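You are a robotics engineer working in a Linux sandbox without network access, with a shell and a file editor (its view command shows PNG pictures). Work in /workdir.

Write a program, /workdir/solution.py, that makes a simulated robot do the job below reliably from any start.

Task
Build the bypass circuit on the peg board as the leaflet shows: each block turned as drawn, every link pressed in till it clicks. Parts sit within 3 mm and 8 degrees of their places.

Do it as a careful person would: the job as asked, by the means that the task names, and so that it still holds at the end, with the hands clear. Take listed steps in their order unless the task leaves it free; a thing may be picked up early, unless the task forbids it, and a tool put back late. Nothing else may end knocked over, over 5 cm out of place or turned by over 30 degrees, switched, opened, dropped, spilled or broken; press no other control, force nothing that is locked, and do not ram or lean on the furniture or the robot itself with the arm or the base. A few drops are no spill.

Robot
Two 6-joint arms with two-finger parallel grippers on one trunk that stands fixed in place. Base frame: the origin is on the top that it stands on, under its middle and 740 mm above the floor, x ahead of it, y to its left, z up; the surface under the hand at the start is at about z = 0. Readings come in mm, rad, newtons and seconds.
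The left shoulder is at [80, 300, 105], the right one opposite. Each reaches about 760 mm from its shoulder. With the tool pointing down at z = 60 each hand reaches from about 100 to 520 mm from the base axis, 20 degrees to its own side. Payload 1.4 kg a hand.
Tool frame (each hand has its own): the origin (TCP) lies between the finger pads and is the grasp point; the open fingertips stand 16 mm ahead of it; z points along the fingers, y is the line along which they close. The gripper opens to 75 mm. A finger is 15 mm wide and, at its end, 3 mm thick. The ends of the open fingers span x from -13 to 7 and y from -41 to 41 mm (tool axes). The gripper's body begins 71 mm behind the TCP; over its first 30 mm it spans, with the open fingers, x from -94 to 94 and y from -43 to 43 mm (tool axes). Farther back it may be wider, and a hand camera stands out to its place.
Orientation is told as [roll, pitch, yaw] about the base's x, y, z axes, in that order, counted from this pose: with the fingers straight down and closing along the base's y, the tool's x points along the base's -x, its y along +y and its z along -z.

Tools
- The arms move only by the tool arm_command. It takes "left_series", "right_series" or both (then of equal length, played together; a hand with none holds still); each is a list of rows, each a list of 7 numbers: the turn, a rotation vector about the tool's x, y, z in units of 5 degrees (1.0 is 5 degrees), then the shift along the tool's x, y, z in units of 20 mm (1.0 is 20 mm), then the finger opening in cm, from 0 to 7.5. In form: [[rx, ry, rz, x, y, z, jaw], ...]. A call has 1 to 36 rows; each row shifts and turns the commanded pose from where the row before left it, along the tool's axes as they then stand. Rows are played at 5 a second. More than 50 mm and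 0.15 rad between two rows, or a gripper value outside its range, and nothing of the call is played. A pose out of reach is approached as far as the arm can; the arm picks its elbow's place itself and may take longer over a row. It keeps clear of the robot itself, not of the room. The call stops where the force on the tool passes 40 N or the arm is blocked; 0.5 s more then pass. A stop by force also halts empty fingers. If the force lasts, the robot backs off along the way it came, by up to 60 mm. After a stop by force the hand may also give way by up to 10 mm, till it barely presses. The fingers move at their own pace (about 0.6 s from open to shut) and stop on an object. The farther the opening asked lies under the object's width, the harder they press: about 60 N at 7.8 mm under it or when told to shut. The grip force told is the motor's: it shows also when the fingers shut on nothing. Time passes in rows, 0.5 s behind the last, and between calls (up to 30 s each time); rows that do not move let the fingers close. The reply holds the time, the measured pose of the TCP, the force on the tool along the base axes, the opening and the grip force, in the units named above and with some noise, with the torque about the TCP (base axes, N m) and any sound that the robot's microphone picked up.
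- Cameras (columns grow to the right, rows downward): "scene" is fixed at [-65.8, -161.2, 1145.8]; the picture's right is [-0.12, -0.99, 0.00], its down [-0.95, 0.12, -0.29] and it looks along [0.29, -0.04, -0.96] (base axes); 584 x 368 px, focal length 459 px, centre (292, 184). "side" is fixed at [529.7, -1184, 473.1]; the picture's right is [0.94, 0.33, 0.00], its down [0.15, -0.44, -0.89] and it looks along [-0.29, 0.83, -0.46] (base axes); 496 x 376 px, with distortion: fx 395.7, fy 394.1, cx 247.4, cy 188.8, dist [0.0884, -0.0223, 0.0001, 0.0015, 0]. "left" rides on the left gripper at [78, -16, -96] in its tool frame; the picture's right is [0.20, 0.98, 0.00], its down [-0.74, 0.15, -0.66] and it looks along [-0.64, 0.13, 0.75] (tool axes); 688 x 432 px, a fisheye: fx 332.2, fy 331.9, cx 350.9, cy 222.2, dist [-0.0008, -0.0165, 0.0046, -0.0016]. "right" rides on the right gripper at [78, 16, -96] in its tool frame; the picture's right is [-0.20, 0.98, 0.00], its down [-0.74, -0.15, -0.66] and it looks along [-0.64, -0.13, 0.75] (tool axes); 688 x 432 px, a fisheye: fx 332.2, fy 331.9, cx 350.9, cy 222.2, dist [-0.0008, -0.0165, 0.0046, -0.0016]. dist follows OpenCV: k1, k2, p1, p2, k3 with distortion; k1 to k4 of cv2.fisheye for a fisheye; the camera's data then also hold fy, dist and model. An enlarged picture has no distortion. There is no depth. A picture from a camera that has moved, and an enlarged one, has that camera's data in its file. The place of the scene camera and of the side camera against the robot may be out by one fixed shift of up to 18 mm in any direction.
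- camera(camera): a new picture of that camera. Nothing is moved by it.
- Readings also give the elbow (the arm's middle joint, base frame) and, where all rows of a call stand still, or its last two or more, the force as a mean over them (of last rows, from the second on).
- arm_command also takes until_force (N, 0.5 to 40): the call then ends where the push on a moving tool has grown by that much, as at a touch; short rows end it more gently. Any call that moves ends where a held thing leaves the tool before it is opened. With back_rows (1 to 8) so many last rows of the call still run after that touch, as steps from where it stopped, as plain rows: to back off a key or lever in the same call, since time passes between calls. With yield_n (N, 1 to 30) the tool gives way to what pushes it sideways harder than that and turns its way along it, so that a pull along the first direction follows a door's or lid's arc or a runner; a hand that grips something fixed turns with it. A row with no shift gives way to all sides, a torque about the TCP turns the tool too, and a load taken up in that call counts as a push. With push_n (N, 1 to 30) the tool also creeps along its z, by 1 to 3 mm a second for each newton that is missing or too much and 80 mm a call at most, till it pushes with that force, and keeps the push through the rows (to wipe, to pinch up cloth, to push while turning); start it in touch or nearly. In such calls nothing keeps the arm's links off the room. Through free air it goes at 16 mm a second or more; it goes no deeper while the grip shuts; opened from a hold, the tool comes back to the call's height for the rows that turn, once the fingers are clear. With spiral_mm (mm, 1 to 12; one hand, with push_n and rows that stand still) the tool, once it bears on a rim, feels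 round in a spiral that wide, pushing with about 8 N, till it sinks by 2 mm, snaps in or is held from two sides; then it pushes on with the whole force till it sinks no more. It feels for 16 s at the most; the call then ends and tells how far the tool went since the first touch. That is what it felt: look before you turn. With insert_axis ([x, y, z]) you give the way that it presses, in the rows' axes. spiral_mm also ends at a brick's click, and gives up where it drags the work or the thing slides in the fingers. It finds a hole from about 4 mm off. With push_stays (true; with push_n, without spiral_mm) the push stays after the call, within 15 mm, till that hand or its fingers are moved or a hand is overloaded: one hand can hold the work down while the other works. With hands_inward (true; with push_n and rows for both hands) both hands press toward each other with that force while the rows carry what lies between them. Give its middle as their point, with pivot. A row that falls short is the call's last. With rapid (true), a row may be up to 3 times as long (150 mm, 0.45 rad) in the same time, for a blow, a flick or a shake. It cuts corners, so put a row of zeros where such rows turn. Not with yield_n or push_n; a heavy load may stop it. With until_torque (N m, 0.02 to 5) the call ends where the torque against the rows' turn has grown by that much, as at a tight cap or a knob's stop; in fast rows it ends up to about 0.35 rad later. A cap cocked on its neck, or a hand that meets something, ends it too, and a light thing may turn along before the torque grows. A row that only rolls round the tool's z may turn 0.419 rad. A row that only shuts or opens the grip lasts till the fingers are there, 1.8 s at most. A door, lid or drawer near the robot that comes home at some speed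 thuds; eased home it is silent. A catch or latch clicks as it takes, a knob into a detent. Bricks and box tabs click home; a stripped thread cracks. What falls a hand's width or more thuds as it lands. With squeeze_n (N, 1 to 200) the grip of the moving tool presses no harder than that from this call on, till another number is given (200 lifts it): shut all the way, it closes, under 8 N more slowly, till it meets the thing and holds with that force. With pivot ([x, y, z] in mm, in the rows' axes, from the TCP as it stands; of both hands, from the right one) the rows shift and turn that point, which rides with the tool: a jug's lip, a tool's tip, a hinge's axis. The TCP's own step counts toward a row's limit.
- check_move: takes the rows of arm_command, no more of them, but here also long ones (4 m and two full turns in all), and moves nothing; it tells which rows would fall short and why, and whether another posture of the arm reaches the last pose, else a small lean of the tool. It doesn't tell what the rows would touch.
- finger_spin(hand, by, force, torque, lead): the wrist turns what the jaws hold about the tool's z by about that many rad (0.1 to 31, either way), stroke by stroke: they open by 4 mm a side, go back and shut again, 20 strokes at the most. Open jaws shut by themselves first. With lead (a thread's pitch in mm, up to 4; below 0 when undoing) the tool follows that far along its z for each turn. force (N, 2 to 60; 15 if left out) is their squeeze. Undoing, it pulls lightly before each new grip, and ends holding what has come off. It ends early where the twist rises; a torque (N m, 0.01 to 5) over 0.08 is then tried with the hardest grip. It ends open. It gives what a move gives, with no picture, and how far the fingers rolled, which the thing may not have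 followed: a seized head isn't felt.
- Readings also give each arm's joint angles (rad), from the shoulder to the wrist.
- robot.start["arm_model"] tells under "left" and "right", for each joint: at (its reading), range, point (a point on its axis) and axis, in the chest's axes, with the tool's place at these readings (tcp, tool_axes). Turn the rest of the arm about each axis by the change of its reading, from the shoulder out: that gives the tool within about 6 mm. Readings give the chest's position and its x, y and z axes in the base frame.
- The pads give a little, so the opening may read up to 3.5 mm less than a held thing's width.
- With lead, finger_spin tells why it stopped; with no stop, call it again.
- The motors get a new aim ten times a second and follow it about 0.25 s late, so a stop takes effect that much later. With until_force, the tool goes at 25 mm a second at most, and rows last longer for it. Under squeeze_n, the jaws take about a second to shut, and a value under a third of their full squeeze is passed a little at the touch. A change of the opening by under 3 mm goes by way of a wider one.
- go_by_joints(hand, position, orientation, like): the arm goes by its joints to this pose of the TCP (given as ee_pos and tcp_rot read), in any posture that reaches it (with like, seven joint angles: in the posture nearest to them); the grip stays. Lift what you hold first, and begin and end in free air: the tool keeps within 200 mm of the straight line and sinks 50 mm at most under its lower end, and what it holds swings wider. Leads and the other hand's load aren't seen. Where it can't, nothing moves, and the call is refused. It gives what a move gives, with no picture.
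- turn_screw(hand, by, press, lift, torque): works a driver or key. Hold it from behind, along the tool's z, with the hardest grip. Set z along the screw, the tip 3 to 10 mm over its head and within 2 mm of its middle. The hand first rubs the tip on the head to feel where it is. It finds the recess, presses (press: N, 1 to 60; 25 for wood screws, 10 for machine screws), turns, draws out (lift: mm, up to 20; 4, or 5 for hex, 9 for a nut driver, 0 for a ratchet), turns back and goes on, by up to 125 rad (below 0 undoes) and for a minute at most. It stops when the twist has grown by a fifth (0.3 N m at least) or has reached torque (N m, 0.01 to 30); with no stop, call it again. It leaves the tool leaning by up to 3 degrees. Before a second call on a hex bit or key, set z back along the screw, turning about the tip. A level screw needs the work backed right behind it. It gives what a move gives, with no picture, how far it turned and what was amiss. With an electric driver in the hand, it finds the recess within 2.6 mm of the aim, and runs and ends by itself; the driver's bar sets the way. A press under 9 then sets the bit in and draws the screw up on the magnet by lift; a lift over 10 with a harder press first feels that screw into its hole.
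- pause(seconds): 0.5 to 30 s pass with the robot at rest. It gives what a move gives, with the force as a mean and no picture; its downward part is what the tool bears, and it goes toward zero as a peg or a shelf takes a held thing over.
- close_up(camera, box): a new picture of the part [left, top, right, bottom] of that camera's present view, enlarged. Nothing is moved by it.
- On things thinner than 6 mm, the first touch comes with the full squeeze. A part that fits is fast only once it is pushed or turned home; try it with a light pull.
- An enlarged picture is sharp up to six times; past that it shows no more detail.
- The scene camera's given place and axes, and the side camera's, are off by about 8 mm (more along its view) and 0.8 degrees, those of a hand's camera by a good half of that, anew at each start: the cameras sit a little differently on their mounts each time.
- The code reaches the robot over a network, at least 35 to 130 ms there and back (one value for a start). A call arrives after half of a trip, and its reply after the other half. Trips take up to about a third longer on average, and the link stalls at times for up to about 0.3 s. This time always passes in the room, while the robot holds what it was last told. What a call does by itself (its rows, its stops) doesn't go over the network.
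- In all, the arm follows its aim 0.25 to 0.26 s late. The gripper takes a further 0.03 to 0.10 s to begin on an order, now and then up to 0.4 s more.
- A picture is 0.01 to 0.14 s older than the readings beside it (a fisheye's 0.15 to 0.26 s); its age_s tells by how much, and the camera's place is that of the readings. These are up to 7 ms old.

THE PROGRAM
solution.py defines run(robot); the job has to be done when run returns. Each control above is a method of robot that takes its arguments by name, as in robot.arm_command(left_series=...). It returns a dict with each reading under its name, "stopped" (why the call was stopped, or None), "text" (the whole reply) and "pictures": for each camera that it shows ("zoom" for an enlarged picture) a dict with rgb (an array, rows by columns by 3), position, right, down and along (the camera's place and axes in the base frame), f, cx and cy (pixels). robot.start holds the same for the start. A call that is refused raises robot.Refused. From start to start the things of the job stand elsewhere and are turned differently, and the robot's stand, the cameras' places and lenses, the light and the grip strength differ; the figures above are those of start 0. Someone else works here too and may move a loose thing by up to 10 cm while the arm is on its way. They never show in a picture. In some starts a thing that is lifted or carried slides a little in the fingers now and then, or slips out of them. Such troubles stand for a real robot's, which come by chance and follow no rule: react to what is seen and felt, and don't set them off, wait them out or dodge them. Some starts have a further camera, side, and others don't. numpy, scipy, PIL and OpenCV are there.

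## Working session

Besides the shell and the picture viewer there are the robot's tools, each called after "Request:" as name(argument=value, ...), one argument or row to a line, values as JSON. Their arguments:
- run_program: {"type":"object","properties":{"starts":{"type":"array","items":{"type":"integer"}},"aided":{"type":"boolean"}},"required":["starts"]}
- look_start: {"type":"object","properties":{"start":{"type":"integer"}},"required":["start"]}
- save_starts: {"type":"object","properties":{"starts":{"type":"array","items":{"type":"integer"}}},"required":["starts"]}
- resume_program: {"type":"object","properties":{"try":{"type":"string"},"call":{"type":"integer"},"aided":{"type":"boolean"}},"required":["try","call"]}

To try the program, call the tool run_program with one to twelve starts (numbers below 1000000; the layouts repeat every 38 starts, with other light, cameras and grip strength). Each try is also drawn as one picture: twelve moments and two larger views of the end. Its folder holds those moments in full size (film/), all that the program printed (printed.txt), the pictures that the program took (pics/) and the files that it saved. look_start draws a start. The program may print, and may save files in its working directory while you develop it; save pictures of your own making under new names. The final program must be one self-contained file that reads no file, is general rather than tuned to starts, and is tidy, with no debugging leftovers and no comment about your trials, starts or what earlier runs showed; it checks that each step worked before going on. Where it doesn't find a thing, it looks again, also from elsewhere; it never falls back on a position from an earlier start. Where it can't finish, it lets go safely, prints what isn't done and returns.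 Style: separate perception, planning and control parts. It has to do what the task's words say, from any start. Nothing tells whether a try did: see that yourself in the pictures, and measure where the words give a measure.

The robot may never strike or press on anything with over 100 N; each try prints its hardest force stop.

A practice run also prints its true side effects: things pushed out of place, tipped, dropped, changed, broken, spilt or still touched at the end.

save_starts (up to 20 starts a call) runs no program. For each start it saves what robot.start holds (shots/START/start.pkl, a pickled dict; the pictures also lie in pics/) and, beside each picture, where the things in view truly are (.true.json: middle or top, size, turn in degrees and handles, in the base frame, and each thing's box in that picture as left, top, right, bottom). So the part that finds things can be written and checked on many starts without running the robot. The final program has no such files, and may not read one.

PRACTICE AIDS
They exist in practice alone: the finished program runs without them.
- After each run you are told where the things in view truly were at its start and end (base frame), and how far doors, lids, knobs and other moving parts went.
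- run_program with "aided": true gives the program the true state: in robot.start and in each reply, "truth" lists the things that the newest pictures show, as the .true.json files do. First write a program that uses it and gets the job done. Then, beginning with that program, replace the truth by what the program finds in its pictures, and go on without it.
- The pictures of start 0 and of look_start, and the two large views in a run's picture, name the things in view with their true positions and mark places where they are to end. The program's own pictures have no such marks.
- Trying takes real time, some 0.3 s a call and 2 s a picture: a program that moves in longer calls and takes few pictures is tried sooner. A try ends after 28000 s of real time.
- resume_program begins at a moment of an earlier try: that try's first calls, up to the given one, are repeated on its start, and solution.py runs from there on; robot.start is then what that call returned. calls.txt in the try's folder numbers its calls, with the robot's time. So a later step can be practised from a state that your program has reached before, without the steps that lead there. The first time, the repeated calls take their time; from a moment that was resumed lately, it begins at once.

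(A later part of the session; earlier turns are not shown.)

```bash
cd /workdir/src; cat 00_head.py 10_shapes.py 12_parts.py
```

```text
"""Build the bypass circuit on the peg board.

Lengths are in mm and angles in rad.  Poses are 4 x 4 matrices.
"""
import collections
import contextlib
import functools
import itertools
import math
from dataclasses import dataclass, field, replace

import cv2
import numpy as np
from scipy.spatial import ConvexHull
from scipy.spatial.transform import Rotation


# ======================================================================
# Geometry
# ======================================================================

DEG = np.pi / 180


def turn(vector):
    return Rotation.from_rotvec(vector).as_matrix()


def turn_vector(matrix):
    return Rotation.from_matrix(matrix).as_rotvec()


def rot_x(angle):
    c, s = np.cos(angle), np.sin(angle)
    return np.array([[1, 0, 0], [0, c, -s], [0, s, c]])


def rot_y(angle):
    c, s = np.cos(angle), np.sin(angle)
    return np.array([[c, 0, s], [0, 1, 0], [-s, 0, c]])


def rot_z(angle):
    c, s = np.cos(angle), np.sin(angle)
    return np.array([[c, -s, 0], [s, c, 0], [0, 0, 1]])


def pose(rotation=np.eye(3), position=(0, 0, 0)):
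    result = np.eye(4)
    result[:3, :3] = rotation
    result[:3, 3] = position
    return result


def shift(x, y, z):
    return pose(position=(x, y, z))


def flat_pose(x, y, yaw, z=0.0):
    return pose(rot_z(yaw), (x, y, z))


def lifted(frame, height):
    return shift(0, 0, height) @ frame


def backed(tool, distance):
    return tool @ shift(0, 0, -distance)


def inverse(frame):
    return pose(frame[:3, :3].T, -frame[:3, :3].T @ frame[:3, 3])


def apply(frame, points):
    return np.asarray(points) @ frame[:3, :3].T + frame[:3, 3]


def twist_pose(twist):
    """The pose of a twist: a rotation vector followed by a shift."""
    return pose(turn(twist[:3]), twist[3:])


def pose_twist(frame):
    return np.concatenate([turn_vector(frame[:3, :3]), frame[:3, 3]])


def pose_gap(a, b):
    """The distance and the angle between two poses."""
    twist = pose_twist(inverse(a) @ b)
    return np.linalg.norm(twist[3:]), np.linalg.norm(twist[:3])


def poses_between(start, end, distance, angle):
    """Poses along a straight line, without its start, no farther apart than the distance and the angle."""
    swing, way = turn_vector(start[:3, :3].T @ end[:3, :3]), end[:3, 3] - start[:3, 3]
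    count = int(max(np.linalg.norm(way) / distance, np.linalg.norm(swing) / angle)) + 1
    return [pose(start[:3, :3] @ turn(swing * share), start[:3, 3] + way * share)
            for share in np.arange(1, count + 1) / count]


def adjoint(frame):
    """The matrix that takes a twist from this frame into the one that it stands in."""
    rotation = frame[:3, :3]
    return np.block([[rotation, np.zeros((3, 3))], [np.cross(frame[:3, 3], rotation.T).T, rotation]])


def turn_onto(a, b):
    """The least turn that takes one unit vector onto another."""
    return turn(unit(np.cross(a, b)) * np.arccos(np.clip(a @ b, -1, 1)))


def yaw_of(frame):
    return np.arctan2(frame[1, 0], frame[0, 0])


def wrap(angle, period=2 * np.pi):
    return (angle + period / 2) % period - period / 2


def unit(vectors):
    return vectors / (np.linalg.norm(vectors, axis=-1, keepdims=True) + 1e-12)


def spread(tilt, yaw, sideways, height):
    """Standard deviations of a twist, from degrees and mm."""
    return np.array([tilt * DEG, tilt * DEG, yaw * DEG, sideways, sideways, height])


# ======================================================================
# Shapes
# ======================================================================

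class Solid:
    """A convex body: its bounding planes and points along its edges."""

    def __init__(self, corners, spacing=1.5, creases=True):
        self.corners = corners = np.asarray(corners, float)
        hull = ConvexHull(corners)
        self.planes = np.unique(hull.equations.round(5), axis=0)
        self.centre = (corners.min(0) + corners.max(0)) / 2
        self.radius = np.linalg.norm(corners - self.centre, axis=1).max()
        rows = []
        for face, others in enumerate(hull.neighbors):
            for k, other in enumerate(others):
                normals = hull.equations[[face, other], :3]
                if other < face or normals[0] @ normals[1] > 0.9999:
                    continue
                a, b = corners[np.delete(hull.simplices[face], k)]
                count = max(1, int(np.linalg.norm(b - a) / spacing))
                for s in (np.arange(count) + 0.5) / count:
                    rows.append([a + s * (b - a), unit(b - a), *normals])
        self.points, self.tangents, self.normal_a, self.normal_b = np.transpose(rows, (1, 0, 2))
        self.hull_points = np.vstack([corners, self.points])
        self.sharp = creases & (np.sum(self.normal_a * self.normal_b, 1) < 0.8)

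    def outline(self, eye):
        """Which edge points show from the eye: the silhouette and the sharp creases."""
        sight = eye - self.points
        a = np.sum(sight * self.normal_a, 1) > 0
        b = np.sum(sight * self.normal_b, 1) > 0
        return (a != b) | (a & b & self.sharp)

    def hides(self, points, eye, margin=0.0):
        """Which points this body, grown by the margin, hides from the eye."""
        start = points @ self.planes[:, :3].T + self.planes[:, 3] - margin
        end = self.planes[:, :3] @ eye + self.planes[:, 3] - margin
        crossing = start / (start - end + 1e-12)
        enter = np.where(start > 0, np.where(end > 0, 2.0, crossing), 0.0).max(1)
        leave = np.where((start <= 0) & (end > 0), crossing, 1.0).min(1)
        return enter < leave


def box(low, high, **options):
    return Solid(list(itertools.product(*zip(low, high))), **options)


def standing_box(size, **options):
    return box(np.multiply(size, (-0.5, -0.5, 0)), np.multiply(size, (0.5, 0.5, 1)), **options)


def coarse_box(low, high):
    return box(low, high, spacing=18.0)


def rounded_box(length, width, bottom, top, corners, fillet, **options):
    """A box with filleted top and bottom edges, and upright edges rounded by one radius at each end."""
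    points = []
    for lift in np.radians([0, 45, 90]):
        inset, rise = fillet * (1 - np.cos(lift)), fillet * (1 - np.sin(lift))
        for angle, (sx, corner), sy in itertools.product(np.arange(5) * np.pi / 8, zip((-1, 1), corners), (-1, 1)):
            x = sx * (length / 2 - corner + (corner - inset) * np.cos(angle))
            y = sy * (width / 2 - corner + (corner - inset) * np.sin(angle))
            points += [(x, y, bottom + rise), (x, y, top - rise)]
    return Solid(np.unique(np.round(points, 6), axis=0), **options)


@dataclass(eq=False)
class Body:
    """A solid at a pose, with a margin round it."""
    solid: Solid
    pose: np.ndarray
    margin: float = 0.0


def hidden(points, eye, bodies):
    """Which points the bodies hide from the eye."""
    result = np.zeros(len(points), bool)
    rays = unit(points - eye)
    for body in bodies:
        offset = apply(body.pose, body.solid.centre) - eye
        near = ~result & (offset @ offset - (rays @ offset) ** 2 < (body.solid.radius + 2 * abs(body.margin)) ** 2)
        if near.any():
            into = inverse(body.pose)
            result[near] = body.solid.hides(apply(into, points[near]), apply(into, eye), body.margin)
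    return result


class Shape:
    """A rigid thing as a camera sees it: convex bodies and, on top, a printed pattern."""

    def __init__(self, solids, marks=None, covers=None, one_sided=True):
        self.solids = solids
        self.marks = marks
        self.one_sided = one_sided
        self.covers = solids if covers is None else covers

    def outline(self, eye):
        """Visible edge points, their tangents and their polarity (1: brighter to the left)."""
        points, tangents, signs = [], [], []
        for solid in self.solids:
            shown = solid.outline(eye)
            for other in self.solids:
                if other is not solid and shown.any():
                    shown[shown] = ~other.hides(solid.points[shown], eye, -0.05)
            points.append(solid.points[shown])
            tangents.append(solid.tangents[shown])
            signs.append(np.zeros(shown.sum()))
        if self.marks is not None and (not self.one_sided or unit(eye - self.marks[0].mean(0))[2] > 0.15):
            points.append(self.marks[0])
            tangents.append(self.marks[1])
            signs.append(np.ones(len(self.marks[0])))
        return np.concatenate(points), np.concatenate(tangents), np.concatenate(signs)


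# ======================================================================
# The kit, the leaflet's plan and the gripper
# ======================================================================

BLOCK_WIDTH, BLOCK_HEIGHT, PORT = 40.0, 18.0, 13.0
LINK_WIDTH, LINK_HEIGHT, PIN_LENGTH, PIN_RADIUS = 12.0, 18.0, 7.0, 2.5
BOARD_SIZE = np.array([204.0, 244.0, 12.0])
RACK_SIZE = np.array([216.0, 168.0, 12.0])
LEAFLET_WIDTH, LEAFLET_LENGTH, LEAFLET_LEAN = 424.0, 304.0, 0.5
PEG_WIDTH, PEG_HEIGHT, PEG_CHAMFER = 18.0, 7.0, 1.6
PRINT_SCALE = 10


def block_print(ports, discs=(), strips=(), width=3.6):
    """The bright print on a block's top, as a picture with x to the right and y down."""
    def pixels(points):
        return np.round((np.array(points, float) + BLOCK_WIDTH / 2) * PRINT_SCALE - 0.5).astype(np.int32)

    image = np.zeros((int(BLOCK_WIDTH * PRINT_SCALE),) * 2, np.uint8)
    for a, b, *own_width in strips:
        a, b = np.array(a, float), np.array(b, float)
        across = unit(b - a)[::-1] * [1, -1] * (own_width[0] if own_width else width) / 2
        cv2.fillConvexPoly(image, pixels([a - across, a + across, b + across, b - across]), 255)
    rings = [(port, 5.15, 255) for port in ports] + [(port, 3.35, 0) for port in ports]
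    for centre, radius, value in [(*disc, 255) for disc in discs] + rings:
        cv2.circle(image, tuple(map(int, pixels(centre))), round(radius * PRINT_SCALE), value, -1)
    return image


def print_outline(image):
    """Points and tangents round the print, with the bright side to their left."""
    points, tangents = [], []
    for contour in cv2.findContours(image, cv2.RETR_LIST, cv2.CHAIN_APPROX_NONE)[0]:
        line = (contour[::-1, 0] + 0.5) / PRINT_SCALE - BLOCK_WIDTH / 2
        points.append(line[::PRINT_SCALE])
        tangents.append(unit(np.roll(line, -5, 0) - np.roll(line, 5, 0))[::PRINT_SCALE])
    return (np.insert(np.concatenate(points), 2, BLOCK_HEIGHT, 1), np.insert(np.concatenate(tangents), 2, 0, 1))


@dataclass(eq=False)
class Kind:
    """A kind of part.  Its frame stands on the table under the upright part's middle."""
    name: str
    shape: Shape
    colour: tuple             # against the table, as logarithms: red over green, blue over green, brightness
    size: np.ndarray
    period: float             # the turn about z after which it looks the same
    is_link: bool

    def __post_init__(self):
        self.bounds = standing_box(self.size, spacing=6.0)
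        self.berth = standing_box(self.size + (26, 26, 10), spacing=10.0)   # the room that seating it takes

    @property
    def centre(self):
        """The middle of its body."""
        return np.array([0, 0, (self.size[2] + self.is_link * PIN_LENGTH) / 2])


def block_kind(name, colour, period, image):
    body = rounded_box(BLOCK_WIDTH, BLOCK_WIDTH, 0, BLOCK_HEIGHT, (0.6, 0.6), 0.5, creases=False)
    size = np.array([BLOCK_WIDTH, BLOCK_WIDTH, BLOCK_HEIGHT])
    return Kind(name, Shape([body], print_outline(image), [standing_box(size)]), colour, size, period, False)


def link_kind(name, colour, pitch):
    span = pitch - 2 * PORT
    size = np.array([span + LINK_WIDTH, LINK_WIDTH, LINK_HEIGHT])
    body = rounded_box(size[0], LINK_WIDTH, PIN_LENGTH, LINK_HEIGHT, (3.5, 3.5), 1.1, spacing=1.0)
    pin = [(radius * np.cos(angle), radius * np.sin(angle), z) for angle in np.arange(10) * np.pi / 5
           for radius, z in ((1.1, 0), (PIN_RADIUS, 1.6), (PIN_RADIUS, PIN_LENGTH))]
    pins = [Solid(np.add(pin, (x, 0, 0)), spacing=1.0, creases=False) for x in (-span / 2, span / 2)]
    cover = box([-size[0] / 2, -LINK_WIDTH / 2, PIN_LENGTH], [size[0] / 2, LINK_WIDTH / 2, size[2]])
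    return Kind(name, Shape([body, *pins], covers=[cover]), colour, size, np.pi, True)


EAST, NORTH, WEST, SOUTH, MIDDLE = (PORT, 0), (0, PORT), (-PORT, 0), (0, -PORT), (0, 0)
WELL_PRINT = block_print([EAST], [((-7.2, 0), 9.2)], [(MIDDLE, EAST)])
COIL_STRIPS = [(WEST, (-3.9, 0)), ((-5, 0), (-5, 15.4)), ((-5, 14.3), (0, 14.3)), ((0, 15.4), (0, -15.4)),
               ((0, -14.3), (5, -14.3)), ((5, -15.4), (5, 0)), ((3.9, 0), EAST)]

INLET = block_kind("inlet block", (-0.47, 0.65, -0.6), 2 * np.pi, WELL_PRINT)
OUTLET = block_kind("outlet block", (0.38, 0.72, -0.48), 2 * np.pi, WELL_PRINT)
TEE = block_kind("tee block", (0.24, -1.25, -0.42), 2 * np.pi,
                 block_print([EAST, NORTH, SOUTH], strips=[(MIDDLE, EAST), (NORTH, SOUTH)]))
ELBOW = block_kind("elbow block", (0.68, -0.78, -0.52), 2 * np.pi,
                   block_print([EAST, NORTH], strips=[(MIDDLE, EAST), (MIDDLE, NORTH)]))
COIL = block_kind("coil block", (-0.72, -0.45, -0.73), np.pi, block_print([EAST, WEST], strips=COIL_STRIPS, width=2.2))
SENSOR = block_kind("sensor block", (0.04, 0.07, -1.18), np.pi,
                    block_print([EAST, WEST], strips=[(WEST, EAST), ((0, -14.4), (0, 14.4), 10.4)]))
WHITE_LINK = link_kind("short link", (0.055, 0.03, 0.2), 60)
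RED_LINK = link_kind("long link", (1.3, 0.05, -0.9), 72)
KINDS = [INLET, OUTLET, TEE, ELBOW, COIL, SENSOR, WHITE_LINK, RED_LINK]


@dataclass(eq=False)
class Slot:
    """Where the leaflet puts a part.  The board's x points away from the robot, its y to the left."""
    step: int
    kind: Kind
    x: float
    y: float
    degrees: float

    @property
    def pose(self):
        height = BOARD_SIZE[2] + self.kind.is_link * (BLOCK_HEIGHT - PIN_LENGTH)
        return flat_pose(self.x, self.y, self.degrees * DEG, height)

    def __str__(self):
        return f"{self.kind.name} at ({self.x}, {self.y}) on the board"


SLOTS = [
    Slot(2, INLET, 0, 90, -90), Slot(2, TEE, 0, 30, 90), Slot(2, OUTLET, 0, -30, -90), Slot(2, TEE, 0, -90, 90),
    Slot(3, ELBOW, 72, 30, 180), Slot(3, COIL, 72, -30, 90), Slot(3, ELBOW, 72, -90, 90),
    Slot(3, ELBOW, -72, 30, -90), Slot(3, SENSOR, -72, -30, 90), Slot(3, ELBOW, -72, -90, 0),
    *[Slot(4, RED_LINK, x, y, 0) for x in (36, -36) for y in (30, -90)],
    *[Slot(4, WHITE_LINK, x, y, 90) for x, y in ((0, 60), (0, -60), (72, 0), (72, -60), (-72, 0), (-72, -60))],
]

PLATE = Shape([rounded_box(BOARD_SIZE[0], BOARD_SIZE[1], 0, BOARD_SIZE[2], (2.0, 2.0), 1.5, spacing=3.0, creases=False)],
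              covers=[standing_box(BOARD_SIZE, spacing=6.0)])
PEG = Shape([Solid([(sx * half, sy * half, z) for sx in (-1, 1) for sy in (-1, 1) for half, z in (
    (PEG_WIDTH / 2, 0), (PEG_WIDTH / 2, PEG_HEIGHT - PEG_CHAMFER), (PEG_WIDTH / 2 - PEG_CHAMFER, PEG_HEIGHT))])])
RACK = Shape([standing_box(RACK_SIZE, spacing=3.0)])
TAB = standing_box((26, 24, 6))
LEAFLET_TOP = LEAFLET_LENGTH * np.array([np.sin(LEAFLET_LEAN), 0, np.cos(LEAFLET_LEAN)])
LEAFLET = Shape([Solid([(x + depth, y, z) for x, _, z in (np.zeros(3), LEAFLET_TOP) for depth in (0, 1)
                        for y in (-LEAFLET_WIDTH / 2, LEAFLET_WIDTH / 2)], spacing=6.0, creases=False)])
LEAFLET_STAND = Solid([(x, y, z) for x, _, z in (np.zeros(3), LEAFLET_TOP, (LEAFLET_TOP[0] + 30, 0, 0))
                       for y in (-LEAFLET_WIDTH / 2, LEAFLET_WIDTH / 2)], spacing=20.0)
MAST = [Body(solid, np.eye(4), 3.0) for solid in (
    Solid([(55 * np.cos(a), 55 * np.sin(a), z) for a in np.arange(12) * np.pi / 6 for z in (0, 45)], spacing=18.0),
    coarse_box((-38, -38, 0), (38, 38, 100)),
    Solid([(x + dx, dy, z) for x, z in ((0, 90), (-210, 580)) for dx in (-24, 24) for dy in (-22, 22)], spacing=18.0))]
ARM_PLATES = [Body(coarse_box((-38, -102, 0), (38, 102, 4)), shift(60, 300 * side, 0)) for side in (-1, 1)]

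# A finger in the tool's frame, with y counted outward from half the opening.
FINGER_SECTIONS = [  # z, least x, most x, least y, most y
    (16, -7, 6, -0.2, 2.8), (-11, -30, 6.2, 0.9, 7.6), (-46, -66, 6.2, 2.2, 22.5), (-62, -66, 6.2, 2.2, 26)]
FINGER_EDGES = np.array([
    [(5.73, -0.24, 15.61), (6.0, 2.69, 16.37)], [(6.0, 2.69, 16.37), (6.05, 7.58, -11.0)],
    [(6.05, 7.58, -11.0), (6.21, 22.12, -46.15)], [(-50.33, 2.15, -34.0), (-6.88, -0.32, 14.52)]])
FINGER_PIECES = {side: [Solid([(x, side * y, z) for z, *limits in pair for x in limits[:2] for y in limits[2:]])
                        for pair in zip(FINGER_SECTIONS, FINGER_SECTIONS[1:])] for side in (-1, 1)}
PALM = box((-96, -66, -101), (8, 66, -52))
FINGERTIP, PAD_MIDDLE = 16.0, -1.0


def finger_silhouette(opening):
    """The outline that the open fingers show to their camera."""
    points, tangents = [], []
    for side, (a, b) in itertools.product((-1, 1), FINGER_EDGES):
        for share in np.linspace(0.1, 0.9, 2 + int(np.linalg.norm(b - a) / 2)):
            points.append((a + share * (b - a) + [0, opening / 2, 0]) * [1, side, 1])
            tangents.append(unit(b - a) * [side, 1, side])
    return Shape([], (np.array(points), np.array(tangents)), one_sided=False)


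def gripper_blockers(tool, opening, margin=1.0):
    """The gripper as it hides things from a camera."""
    return [Body(PALM, tool, margin)] + [Body(piece, tool @ shift(0, side * opening / 2, 0), margin)
                                         for side, pieces in FINGER_PIECES.items() for piece in pieces]
```

```bash
cd /workdir/src; cat 60_control.py 68_handler.py
```

```text
# ======================================================================
# Control: the arms and their cameras
# ======================================================================

TOUCH = 10.0
ROW_UNITS = np.array([5 * DEG] * 3 + [20] * 3)
DOWNWARD = np.array([0.0, 0.0, -1.0])


class Trouble(Exception):
    """A step didn't work out."""


class Arm:
    """One arm: where it truly is, what it holds, and the calls that move it."""

    def __init__(self, rig, name):
        self.rig, self.name, self.side = rig, name, SIDES[name]
        self.jaw = self.opening = 75.0
        self.part = self.grasp = None
        self.deliveries = 0       # how often it has set out with the held part
        self.play = np.zeros(6)
        self.motor_joints = None

    def read(self, reply):
        told = pose(Rotation.from_euler("xyz", reply[self.name + "_tcp_rot"]).as_matrix() @ DOWN,
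                    reply[self.name + "_ee_pos"])
        joints = solve_joints(self.side, told)
        if joints is None:
            angles = np.array(reply[self.name + "_joint angles"])[[0, 1, 3, 4, 5, 6]] - [0, 0, 0, 0, np.pi / 2, 0]
            joints = angles * [-self.side, 1, 1, 1, self.side, self.side]
        if self.motor_joints is not None:
            self.play = np.clip(self.play - (joints - self.motor_joints), -BACKLASH, BACKLASH)
        self.motor_joints = joints
        self.opening = reply[self.name + "_grip_width"]

    @property
    def link_joints(self):
        return self.motor_joints + self.play

    @property
    def tool(self):
        return self.rig.calibration.tool(self.side, self.link_joints)

    @property
    def joints(self):
        """The joint angles of a faultless arm with its tool where this one's is."""
        joints = solve_joints(self.side, self.tool)
        return self.link_joints + self.rig.calibration.offsets(self.side) if joints is None else joints

    @property
    def camera(self):
        return self.rig.calibration.camera(self.side, self.link_joints)

    @property
    def posture(self):
        load = self.part and Body(self.part.kind.bounds, inverse(self.grasp.pose))
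        return Posture(self.side, self.rig.calibration.offsets(self.side), max(self.opening, self.jaw), load)

    @property
    def load(self):
        """The held part as a list of bodies."""
        return [Body(self.part.kind.bounds, self.tool @ inverse(self.grasp.pose), 1.5)] if self.part else []

    @property
    def bodies(self):
        return arm_bodies(self.side, self.joints, self.opening) + self.load

    def holds(self, width):
        return -3.0 < self.opening - width < 2.5

    def check_hold(self):
        if self.part and not self.holds(self.grasp.width):
            raise Trouble(f"the {self.part.kind.name} slipped in the {self.name} hand")

    def _play(self, twists, **options):
        """Play rows; tells whether they were stopped."""
        rows = [[*map(float, twist / ROW_UNITS), self.jaw / 10] for twist in twists]
        return bool(self.rig.call("arm_command", **{self.name + "_series": rows}, **options)["stopped"])

    def follow(self, path, force=None):
        """Go through joint angles, one row for each.  With a force, a touch ends it; tells whether one did."""
        for first in range(0, len(path), 24):
            poses = [self.rig.calibration.reading(self.side, self.joints)]
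            for joints in path[first:first + 24]:
                poses += poses_between(poses[-1], self.rig.calibration.reading(self.side, joints), 48.0, 0.145)
            twists = [pose_twist(inverse(a) @ b) for a, b in zip(poses, poses[1:] + poses[-1:])]
            stopped = any(self._play(twists[row:row + 36], **({"until_force": force} if force else {}))
                          for row in range(0, len(twists), 36))
            self.check_hold()
            if stopped and not force:
                raise Trouble(f"the {self.name} arm was stopped: {self.rig.reply['stopped']}")
            if stopped:
                return True
        return False

    def line(self, target, step=15.0, force=None):
        path = line_path(self.posture, self.tool, target, step)
        if path is None:
            raise Trouble(f"the {self.name} hand can't reach its aim")
        return self.follow(path, force)

    def advance(self, target, way, distance):
        """Go to a distance short of a pose along a direction, but not back; tells whether it met something.

        Going back would take the joints through their slack and spoil the aim.
        """
        left = (target[:3, 3] - self.tool[:3, 3]) @ way
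        return self.line(shift(*(-min(distance, left - 0.2) * way)) @ target, 4.0, force=TOUCH)

    def approach(self, target, way, distances):
        """Near a pose along a direction in stages, each of which makes up for the last one's error."""
        if any(self.advance(target, way, distance) for distance in distances):
            raise Trouble(f"the {self.name} hand met something on its way")

    def feel_in(self, force, radius):
        """Press down and, where the held part bears on a rim, feel round for its way in."""
        down = DOWNWARD @ forward(self.side, self.motor_joints)[:3, :3]
        self._play(np.zeros((3, 6)), push_n=force, spiral_mm=radius, insert_axis=down.tolist())
        self.check_hold()

    def set_jaw(self, opening):
        self.jaw = float(np.clip(opening, 0, 75))
        self._play(np.zeros((2, 6)))

    def grip(self, part, grasp):
        """Shut the fingers on a part.  They square it between them, and leave its other errors as they are."""
        error = pose_twist(inverse(part.pose @ grasp.entry) @ self.tool) * [0, 1, 0, 1, 0, 1]
        self.set_jaw(0)
        if not self.holds(grasp.width):
            raise Trouble(f"the {self.name} hand didn't get the {part.kind.name}")
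        self.part, self.deliveries = part, 0
        self.grasp = Grasp(grasp.pose @ twist_pose(error), grasp.axis, grasp.width)

    def release(self, gap):
        self.part = self.grasp = None
        self.set_jaw(self.opening + 2 * gap)

    def picture(self):
        self.rig.call("pause", seconds=0.5)
        return Picture(self.rig.call("camera", camera=self.name)["pictures"][self.name])

    def close_up(self, picture, body):
        """An enlargement of the stretch of this hand's picture that shows a body."""
        pixels = picture.project(apply(inverse(self.camera) @ body.pose, body.solid.corners))
        half = np.clip(0.5 * np.ptp(pixels, axis=0).max() + 15, 60, 200)
        middle = np.clip((pixels.min(0) + pixels.max(0)) / 2, half, [picture.width - half, picture.height - half])
        corners = np.concatenate([middle - half, middle + half]).tolist()
        return Picture(self.rig.call("close_up", camera=self.name, box=corners)["pictures"]["zoom"])


class Rig:
    """The robot as a whole."""

    def __init__(self, robot):
        self.robot = robot
        self.calibration = Calibration()
        self.arms = {side: Arm(self, name) for name, side in SIDES.items()}
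        self.clicks = 0           # links heard going home, less those heard coming out
        self.read(robot.start)

    def read(self, reply):
        self.reply = reply
        heard = str(reply.get("heard"))
        self.clicks += ("snap" in heard or "click" in heard) - ("pop" in heard)
        for arm in self.arms.values():
            arm.read(reply)

    def call(self, name, **arguments):
        try:
            reply = getattr(self.robot, name)(**arguments)
        except self.robot.Refused as refusal:
            raise Trouble(f"a call was refused: {refusal}") from None
        if "left_ee_pos" in reply:
            self.read(reply)
        return reply

    def scene_picture(self):
        """The scene camera's view at about a pixel to the millimetre."""
        whole = self.call("camera", camera="scene")["pictures"]["scene"]
        scale = min(4, math.ceil(whole["position"][2] / whole["f"] / 1.1))
        size = np.array(whole["rgb"].shape[1::-1]) / scale
        boxes = [[*(size * cell).tolist(), *(size * cell + size).tolist()] for cell in np.ndindex(scale, scale)]
        tiles = [self.call("close_up", camera="scene", box=corners)["pictures"]["zoom"] for corners in boxes]
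        return stitched(whole, tiles, scale)


# ======================================================================
# Control: picking, passing on and seating
# ======================================================================

class Handler(Scout):
    """The moves of the hands on the parts."""

    def pick(self, arm, plan):
        """Take a part from the hover posture above it."""
        part, target = plan.part, plan.part.pose @ plan.grasp.entry
        part.misses.append(target)
        arm.jaw = min(75.0, plan.grasp.span + 2 * plan.care.gap)
        arm.approach(target, target[:3, 2], (24, 12, 5, 1.5, 0))
        arm.grip(part, plan.grasp)
        part.misses.pop()
        self.layout.loose.remove(part)
        arm.line(backed(target, HOVER), 8.0)

    def set_down(self, arm, place):
        part = arm.part
        self.see_load(arm, arm.picture())
        target = place @ arm.grasp.pose
        for height in (20, 10, 4, 0.5):
            if arm.advance(target, DOWNWARD, height):
                break
        part.pose, part.doubt, part.misses = place, 2.0, []
        self.layout.loose.append(part)
        arm.release(8.0)
        arm.line(lifted(target, HOVER), 8.0)

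    def let_go(self, arm):
        """Lower the held part onto whatever is under it, and leave it there."""
        start, corners = arm.tool, apply(arm.load[0].pose, arm.part.kind.bounds.corners)
        with contextlib.suppress(Trouble):
            arm.line(lifted(start, -corners[:, 2].min()), 4.0, force=TOUCH)
        arm.release(8.0)
        arm.line(start, 8.0)

    def hand_over(self, giver, delivery):
        """Pass the held part to the other hand, in which it is upright when that points down."""
        taker, part, taken = self.arms[-giver.side], giver.part, delivery.taken
        self.travel(giver, giver.posture.joints_for(delivery.target @ giver.grasp.pose, -0.1))
        self.see_load(giver, giver.picture())
        place = giver.load[0].pose
        taker.jaw = taken.width + 2 * MEETING_GAP
        self.travel(taker, taker.posture.joints_for(backed(place @ taken.pose, MEETING_RUN), -0.1))
        fingers = [body for arm in (giver, taker) for body in gripper_blockers(arm.tool, arm.opening, 0.5)]
        fit = find_pose([(part.kind.shape, np.eye(4))], (taker.picture(), taker.camera), place, spread(2, 2, 6, 6),
                        twist_grid(0, 0, 0, (12, 2), (12, 2), (12, 3)), 3, fingers, best=4)
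        part.pose = fit.pose if fit.support > 0.55 else place
        target = part.pose @ taken.pose
        taker.approach(target, target[:3, 2], (25, 12, 5, 1.5, 0))
        taker.grip(part, taken)
        part.pose = shift(*place[:2, 3], 0)
        giver.release(MEETING_GAP)
        giver.line(backed(giver.tool, MEETING_RUN), 8.0)

    def sight(self, arm, in_board):
        """The tool's pose that seats the held part, as the hand's camera sees the part and the board."""
        target = planned = self.layout.board @ in_board @ arm.grasp.pose
        for _ in range(3):
            arm.approach(target, DOWNWARD, (26, 19))
            picture, former = arm.picture(), target
            self.see_load(arm, picture)
            board = self.see_board(arm, picture)
            target = (self.layout.board if board is None else board) @ in_board @ arm.grasp.pose
            if pose_gap(planned, target)[1] > 10 * DEG:
                raise Trouble(f"the {arm.part.kind.name} swung in the {arm.name} hand")
            distance, angle = pose_gap(former, target)
            if distance < 4 and angle < 4 * DEG:
                break
            arm.line(lifted(target, 32), 6.0)
        return target

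    @staticmethod
    def line_up(arm, target):
        """Creep down till the held part is just above its peg or its holes, and true to them."""
        ends = apply(inverse(arm.grasp.pose), [(side * arm.part.kind.size[0] / 2, 0, 0) for side in (-1, 1)])
        for height in (16.0, 13.5, 11.8, 10.5, 9.5):
            touched = arm.advance(target, DOWNWARD, height)
            errors = apply(arm.tool, ends) - apply(target, ends)
            if touched or errors[:, 2].mean() < (12.5 if np.abs(errors[:, :2]).max() < 0.7 else 9.5):
                return

    def push_home(self, arm, target):
        """Push the held part down, feeling for the way if it stops; tells whether it went home."""
        def is_home():
            return self.rig.clicks > clicks if is_link else arm.tool[2, 3] - target[2, 3] < 2.5

        clicks, is_link = self.rig.clicks, arm.part.kind.is_link
        arm.line(lifted(target, -6.0), 2.0, force=TOUCH)
        if not is_home():
            arm.feel_in(24.0 if is_link else 12.0, 4.0)
        return is_home()

    def seat(self, arm, slot, in_board):
        """Put the held part into its slot; tells whether it went in."""
        for _ in range(3):
            target = self.sight(arm, in_board)
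            self.line_up(arm, target)
            if seated := self.push_home(arm, target):
                self.layout.filled.append(slot)
                arm.release(6.5)
            arm.line(lifted(target, HOVER), 7.0)
            if seated:
                return True
        return False

    def steady(self):
        """After a trouble, see what the hands hold and back them off; gives the parts that fell, where they were."""
        fallen = []
        for arm in sorted(self.arms.values(), key=lambda arm: arm.part is not None):
            arm.set_jaw(arm.jaw)
            if arm.part and arm.opening < 2:
                fallen.append(replace(arm.part, pose=arm.load[0].pose))
                arm.part = None
            if arm.part:
                arm.grasp = replace(arm.grasp, width=arm.opening)
            elif arm.jaw == 0:
                arm.release(6.0)
            if arm.posture.clearance(self.room(arm), arm.joints, 5.0) < 5:
                with contextlib.suppress(Trouble):
                    arm.line(backed(arm.tool, 28), 7.0)
        return fallen
```

```bash
cd /workdir/src; cat 65_scout.py 70_job.py
```

```text
# ======================================================================
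# Control: going about and looking
# ======================================================================

class Scout:
    """Moves the arms about the table and keeps the layout up to date from their cameras."""

    def __init__(self, rig):
        self.rig, self.arms, self.calibration = rig, rig.arms, rig.calibration
        self.layout = Layout(rig.calibration)
        self.scene_camera = None

    def room(self, arm):
        loose = [part.body for part in self.layout.loose]
        return Room(self.layout.fixed_bodies() + loose + self.arms[-arm.side].bodies, BLOCK_HEIGHT)

    def travel(self, arm, goal, wanted=12.0):
        """Take an arm to a posture by a free way."""
        if goal is None:
            raise Trouble(f"the {arm.name} hand can't reach its aim")
        goal = arm.posture.limited(goal)
        room, tool = self.room(arm), forward(arm.side, goal)
        for attempt in range(3):
            distance, angle = pose_gap(arm.tool, tool)
            if attempt and distance < 8 and angle < 3 * DEG:
                return
            paths = (find_path(arm.posture, room, arm.joints, goal, gap) for gap in (wanted, wanted / 2, 2.0))
            is_near = distance < 20 and angle < 6 * DEG
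            path = sweep(arm.posture, arm.joints, goal) if is_near else next(filter(None, paths), None)
            if path is None:
                raise Trouble(f"the {arm.name} arm has no free way")
            arm.follow(path)
        if pose_gap(arm.tool, tool)[0] > 12:
            raise Trouble(f"the {arm.name} arm fell short")

    def park(self, arm, wanted=20.0):
        if np.abs(arm.joints - parked(arm.side)).max() > 0.15:
            self.travel(arm, parked(arm.side), wanted)

    def robot_bodies(self):
        return [body for arm in self.arms.values() for body in arm.bodies]

    def screens(self, arm):
        """What of the robot can hide things from this arm's camera."""
        return gripper_blockers(arm.tool, arm.opening) + arm.bodies[:2] + arm.load + self.arms[-arm.side].bodies

    def see_fingers(self, arm, picture):
        fit = fit_fingers((picture, arm.camera), arm.tool, arm.opening)
        if fit.support > 0.7:
            self.calibration.see_fingers(arm.side, inverse(arm.camera) @ fit.pose, fit.covariance)

    def see_board(self, arm, picture):
        """The board's pose as this arm has to reckon with it here, or None."""
        doubt = self.calibration.doubt(arm.side, arm.link_joints)
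        fit = self.layout.fit_board((picture, arm.camera), self.screens(arm), doubt)
        if fit.support < 0.55 or fit.count < 60:
            return None
        seen = inverse(arm.camera) @ fit.pose
        return arm.camera @ seen if self.calibration.see_board(arm.side, arm.link_joints, seen, fit.covariance) else None

    def see_load(self, arm, picture):
        held = fit_load((picture, arm.camera), (arm.close_up(picture, arm.load[0]), arm.camera), arm.tool, arm.opening,
                        arm.part.kind, inverse(arm.grasp.pose), arm.grasp.is_measured)
        if held is not None:
            arm.grasp = Grasp(inverse(held), arm.grasp.axis, arm.grasp.width, is_measured=True)

    def see_parts(self, arm, picture, point, radius):
        view, screens = (picture, arm.camera), self.screens(arm)
        self.layout.see_rack(view, screens)
        return self.layout.see_parts(view, screens, point[:2] - radius, point[:2] + radius, HAND_DOUBT)

    def views_of(self, point, distances, clearance):
        """Arms and postures from which a point shows, the best first."""
        options = []
        for arm in self.arms.values():
            room = Room(self.layout.fixed_bodies() + arm_bodies(-arm.side, parked(-arm.side), 75), BLOCK_HEIGHT)
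            options += [(cost + 0.3 * np.abs(joints - arm.joints).max(), arm, joints) for cost, joints
                        in viewpoints(replace(arm.posture, opening=75.0), room, point, distances, clearance)]
        return [option[1:] for option in sorted(options, key=lambda option: option[0])]

    def pictures_of(self, point, most, distances=(200, 260), clearance=20.0):
        """Pictures (arm, picture) of a point, each taken from another side."""
        eyes = []
        for arm, joints in self.views_of(point, distances, clearance):
            eye = self.calibration.camera(arm.side, joints)[:3, 3]
            if len(eyes) < most and all(np.linalg.norm(eye - other) > 110 for other in eyes):
                eyes.append(eye)
                self.park(self.arms[-arm.side])
                arm.jaw = 75.0
                self.travel(arm, joints)
                yield arm, arm.picture()

    def find_board(self, scene):
        """Get a first rough place for the board, from the scene camera or else from high over the table."""
        from_hands = ((picture, arm.camera) for y in (-250.0, 0.0, 250.0)
                      for arm, picture in self.pictures_of(np.array([300.0, y, 0.0]), 1, (440,), 60.0))
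        for view in itertools.chain([(scene, scene.told)], from_hands):
            for ranges in ((120, 440, 6), (180, 520, 45)):
                fit = locate(self.layout.board_members(), view, shift(320, 0, 0), ranges, spread(0.8, 2, 10, 10))
                if fit.support > 0.5:
                    self.calibration.state[:3] = *fit.pose[:2, 3], yaw_of(fit.pose)
                    return fit.pose if view[0] is scene else self.layout.board
        raise Trouble("the board was not found")

    def calibrate(self, arm):
        """Learn the arm's errors from those views of the board that tell the most about them."""
        def merit(view):
            cost, joints = view
            doubt = self.calibration.doubt(arm.side, joints) / spread(0.3, 0.3, 1.0, 1.0)
            return np.log1p(doubt ** 2).sum() - 1.2 * cost if good else -abs(cost - 4.7)

        self.park(self.arms[-arm.side], 30.0)
        views = viewpoints(arm.posture, self.room(arm), self.layout.board[:3, 3], (210, 280, 360, 440), 45.0)
        good = 0
        for _ in range(min(8, len(views))):
            _, joints = views.pop(int(np.argmax([merit(view) for view in views])))
            with contextlib.suppress(Trouble):
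                self.travel(arm, joints, 45.0)
            picture = arm.picture()
            self.see_fingers(arm, picture)
            good += self.see_board(arm, picture) is not None
            if good == 4:
                break

    def set_up(self):
        """Clear the scene camera's view, find the board, calibrate both arms on it and take in the table."""
        for arm in self.arms.values():
            self.see_fingers(arm, arm.picture())
            drawn_in = np.array([arm.joints[0], -0.35, 2.0, 1.45, 0.0, 0.0])
            arm.follow(sweep(arm.posture, arm.joints, drawn_in) + sweep(arm.posture, drawn_in, parked(arm.side)))
        scene, robot = self.rig.scene_picture(), self.robot_bodies()
        from_board = inverse(self.find_board(scene)) @ scene.told
        rough = self.layout.board
        self.layout.see_fixed_things((scene, rough @ from_board), robot)
        for arm in sorted(self.arms.values(), key=lambda arm: arm.side * rough[1, 3]):
            self.calibrate(arm)
        self.scene_camera = self.layout.board @ from_board
        self.take_in(scene, robot)

    def take_in(self, scene, robot):
        self.layout.see_fixed_things((scene, self.scene_camera), robot)
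        self.layout.see_parts((scene, self.scene_camera), robot, *WORKSPACE, SCENE_DOUBT)

    def survey(self):
        """Look at the whole table again through the scene camera."""
        for arm in self.arms.values():
            self.park(arm)
        self.take_in(self.rig.scene_picture(), self.robot_bodies())

    def inspect(self, point, kind=None):
        """Look round a point, from a second side too unless a part of this kind turns up."""
        point = np.array([*point[:2], 10.0])
        elsewhere = [part for part in self.layout.loose if np.linalg.norm(part.centre - point) > 40]
        for arm, picture in self.pictures_of(point, 2):
            if any(part.kind is kind and part not in elsewhere for part in self.see_parts(arm, picture, point, 160)):
                return

    def look_further(self, cells, anchor):
        """Look at the stretch of these cells of the table where a part is likeliest to lie."""
        neighbours = np.linalg.norm(cells[:, None] - cells, axis=-1) < 70
        best = np.argmax(neighbours @ np.exp(-np.linalg.norm(cells - anchor[:2, 3], axis=1) / 200))
        point = np.array([*cells[best], 10.0])
        self.layout.cell_doubts[self.layout.near(point, 45)] = HAND_DOUBT
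        for arm, picture in self.pictures_of(point, 1):
            self.see_parts(arm, picture, point, 200)

    def search(self, for_links):
        """The looks to take for a missing part, from the quickest to the most thorough."""
        anchor = self.layout.rack if for_links and self.layout.rack is not None else self.layout.board
        for doubt, most in ((SCENE_DOUBT, 3), (SCENE_DOUBT, 14), (HAND_DOUBT, 40)):
            for _ in range(most):
                if len(cells := self.layout.unseen(doubt)):
                    yield functools.partial(self.look_further, cells, anchor)
            yield self.survey

    def misfits(self, slots, pictures=()):
        """Those of the slots whose parts are seen from two sides not to sit right."""
        middle = apply(self.layout.board, np.mean([slot.pose[:3, 3] for slot in slots], 0))
        doubts = collections.Counter()
        for arm, picture in itertools.chain(pictures, self.pictures_of(middle, 3)):
            if (board := self.see_board(arm, picture)) is not None:
                sits = {slot: self.layout.sits((picture, arm.camera), self.screens(arm), board, slot) for slot in slots}
                slots = [slot for slot in slots if not sits[slot]]
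                doubts.update(slot for slot in slots if sits[slot] is not None)
            if not slots:
                break
        return [slot for slot in slots if doubts[slot] >= 2]


# ======================================================================
# Control: the job
# ======================================================================

MOST_ATTEMPTS = 10        # on one part
MOST_SETBACKS = 25        # between two seated parts


class Job(Handler):
    """Fetches the parts one by one and seats them, step by step as the leaflet has it."""

    def __init__(self, rig):
        super().__init__(rig)
        self.chores = collections.deque()   # looks to take as soon as the hands are free

    def open_slots(self):
        """The open slots of the first step that has any."""
        slots = [slot for slot in SLOTS if slot not in self.layout.filled]
        return [slot for slot in slots if slot.step == slots[0].step]

    def planner(self, part, slots, care):
        return Planner(self.layout, part, slots, {side: arm.joints for side, arm in self.arms.items()}, care)

    def choose(self, parts):
        """The best plan for one of the parts, or None."""
        def cost(plan):
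            return plan.cost + plan.part.attempts + max(0.0, 130 - plan.part.score) / 10

        for care, direct_only in itertools.product(CARES, (True, False)):
            plans = filter(None, (self.planner(part, self.open_slots(), care).plan(direct_only) for part in parts))
            if plan := min(plans if direct_only else itertools.islice(plans, 2), key=cost, default=None):
                return plan
        return None

    def candidates(self):
        """The loose parts that lie in the way of the open slots, or else those that belong into them."""
        slots, parts = self.open_slots(), [part for part in self.layout.loose if part.attempts < MOST_ATTEMPTS]
        room = Room([Body(slot.kind.berth, self.layout.board @ slot.pose) for slot in slots])
        in_the_way = [part for part in parts if room.clearance([part.body], 0.0) < 0]
        return sorted(in_the_way or [part for part in parts if any(slot.kind is part.kind for slot in slots)],
                      key=lambda part: (part.attempts, -part.score))

    def lose(self, part):
        """Forget a part that isn't where it should be, and look for it round there."""
        self.layout.forget(part)
        self.chores.append(functools.partial(self.inspect, part.centre, part.kind))

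    def fetch(self, parts):
        """Pick up one of the parts, after a close look at it."""
        plan = self.choose(parts)
        if plan is None:
            parts[0].attempts += 4
            self.chores.append(functools.partial(self.inspect, parts[0].centre, parts[0].kind))
            raise Trouble(f"there is no way to take the {parts[0].kind.name}")
        part = plan.part
        part.attempts += 1
        for looks_left in (2, 1, 0):
            arm = self.arms[plan.side]
            self.park(self.arms[-arm.side])
            arm.jaw = looking_width(plan.grasp)
            self.travel(arm, plan.hover)
            if part not in self.see_parts(arm, arm.picture(), part.centre, 100):
                part.misses.append(plan.part.pose @ plan.grasp.entry)
                self.lose(part)
                raise Trouble(f"the {part.kind.name} isn't where it was")
            plan = self.choose([part])
            if plan is None:
                break
            distance, angle = pose_gap(arm.tool, forward(plan.side, plan.hover))
            in_place = distance < 15 and angle < 10 * DEG
            if plan.side == arm.side and (in_place or not looks_left):
                if not in_place:
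                    self.travel(arm, plan.hover)
                self.pick(arm, plan)
                return
        raise Trouble(f"no grasp was found on the {part.kind.name}")

    def deliver(self, arm):
        """Bring the held part into a slot, onto the table or into the other hand; after two failures, put it down."""
        part, other = arm.part, self.arms[-arm.side]
        arm.deliveries += 1
        if arm.deliveries > 4:
            self.lose(replace(part, pose=arm.load[0].pose))
            self.let_go(arm)
            return
        self.park(other)
        self.see_load(arm, arm.picture())
        hopeful = arm.deliveries <= 2
        planners = (self.planner(part, self.open_slots() * hopeful, care) for care in CARES[:2])
        delivery = next(filter(None, (planner.delivery(arm.side, arm.grasp, hopeful) for planner in planners)), None)
        if delivery is None:
            raise Trouble(f"there is no place for the {part.kind.name} as it is held")
        if delivery.taken:
            self.hand_over(arm, delivery)
            other.deliveries = 0 if part.kind.is_link else 2   # a block's print has to be seen on the table first
            return
        self.travel(arm, arm.posture.joints_for(lifted(delivery.target @ arm.grasp.pose, HOVER), -0.1))
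        if delivery.slot is None:
            self.set_down(arm, delivery.target)
        elif self.seat(arm, delivery.slot, inverse(self.layout.board) @ delivery.target):
            arm.set_jaw(75)
            self.check([delivery.slot], [(arm, arm.picture())])
        else:
            self.chores.extend([self.check_all, functools.partial(self.inspect, delivery.target[:3, 3])])
            raise Trouble(f"the {delivery.slot} didn't go in")

    def check(self, slots, pictures=()):
        """Make sure that these slots hold their parts; one that doesn't is open again."""
        for slot in self.misfits(slots, pictures) if slots else ():
            print(f"The {slot} doesn't sit right.")
            self.layout.filled.remove(slot)
            self.lose(Part(slot.kind, self.layout.board @ slot.pose, score=200.0))

    def check_all(self):
        self.check(self.layout.uncovered())

    def next_action(self, search):
        """What to do next, or None if there is nothing left to do or to try."""
        for arm in self.arms.values():
            if arm.part:
                return functools.partial(self.deliver, arm)
        if self.chores:
            return self.chores.popleft()
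        if not self.open_slots():
            return None
        parts = self.candidates()
        return functools.partial(self.fetch, parts) if parts else next(search, None)

    def build(self):
        most_filled, setbacks, search = -1, 0, None
        while setbacks < MOST_SETBACKS:
            if len(self.layout.filled) > most_filled:
                most_filled, setbacks = len(self.layout.filled), 0
                search = self.search(any(slot.kind.is_link for slot in self.open_slots()))
                if most_filled in (sum(not slot.kind.is_link for slot in SLOTS), len(SLOTS)):
                    self.chores.append(self.check_all)
            if (action := self.next_action(search)) is None:
                return
            try:
                action()
                setbacks += 0.1
            except Trouble as trouble:
                print(f"Trouble: {trouble}.")
                setbacks += 1
                for part in self.steady():
                    self.lose(part)

    def finish(self):
        """Leave the hands empty and clear, and tell how far the job got."""
        for arm in self.arms.values():
            with contextlib.suppress(Trouble):
                if arm.part:
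                    self.let_go(arm)
                self.park(arm)
        undone = [str(slot) for slot in SLOTS if slot not in self.layout.filled]
        print("Not done: " + "; ".join(undone) + "." if undone else "The circuit is built.")


def run(robot):
    job = Job(Rig(robot))
    try:
        job.set_up()
        job.build()
    except Trouble as trouble:
        print(f"Giving up: {trouble}.")
    finally:
        job.finish()
```

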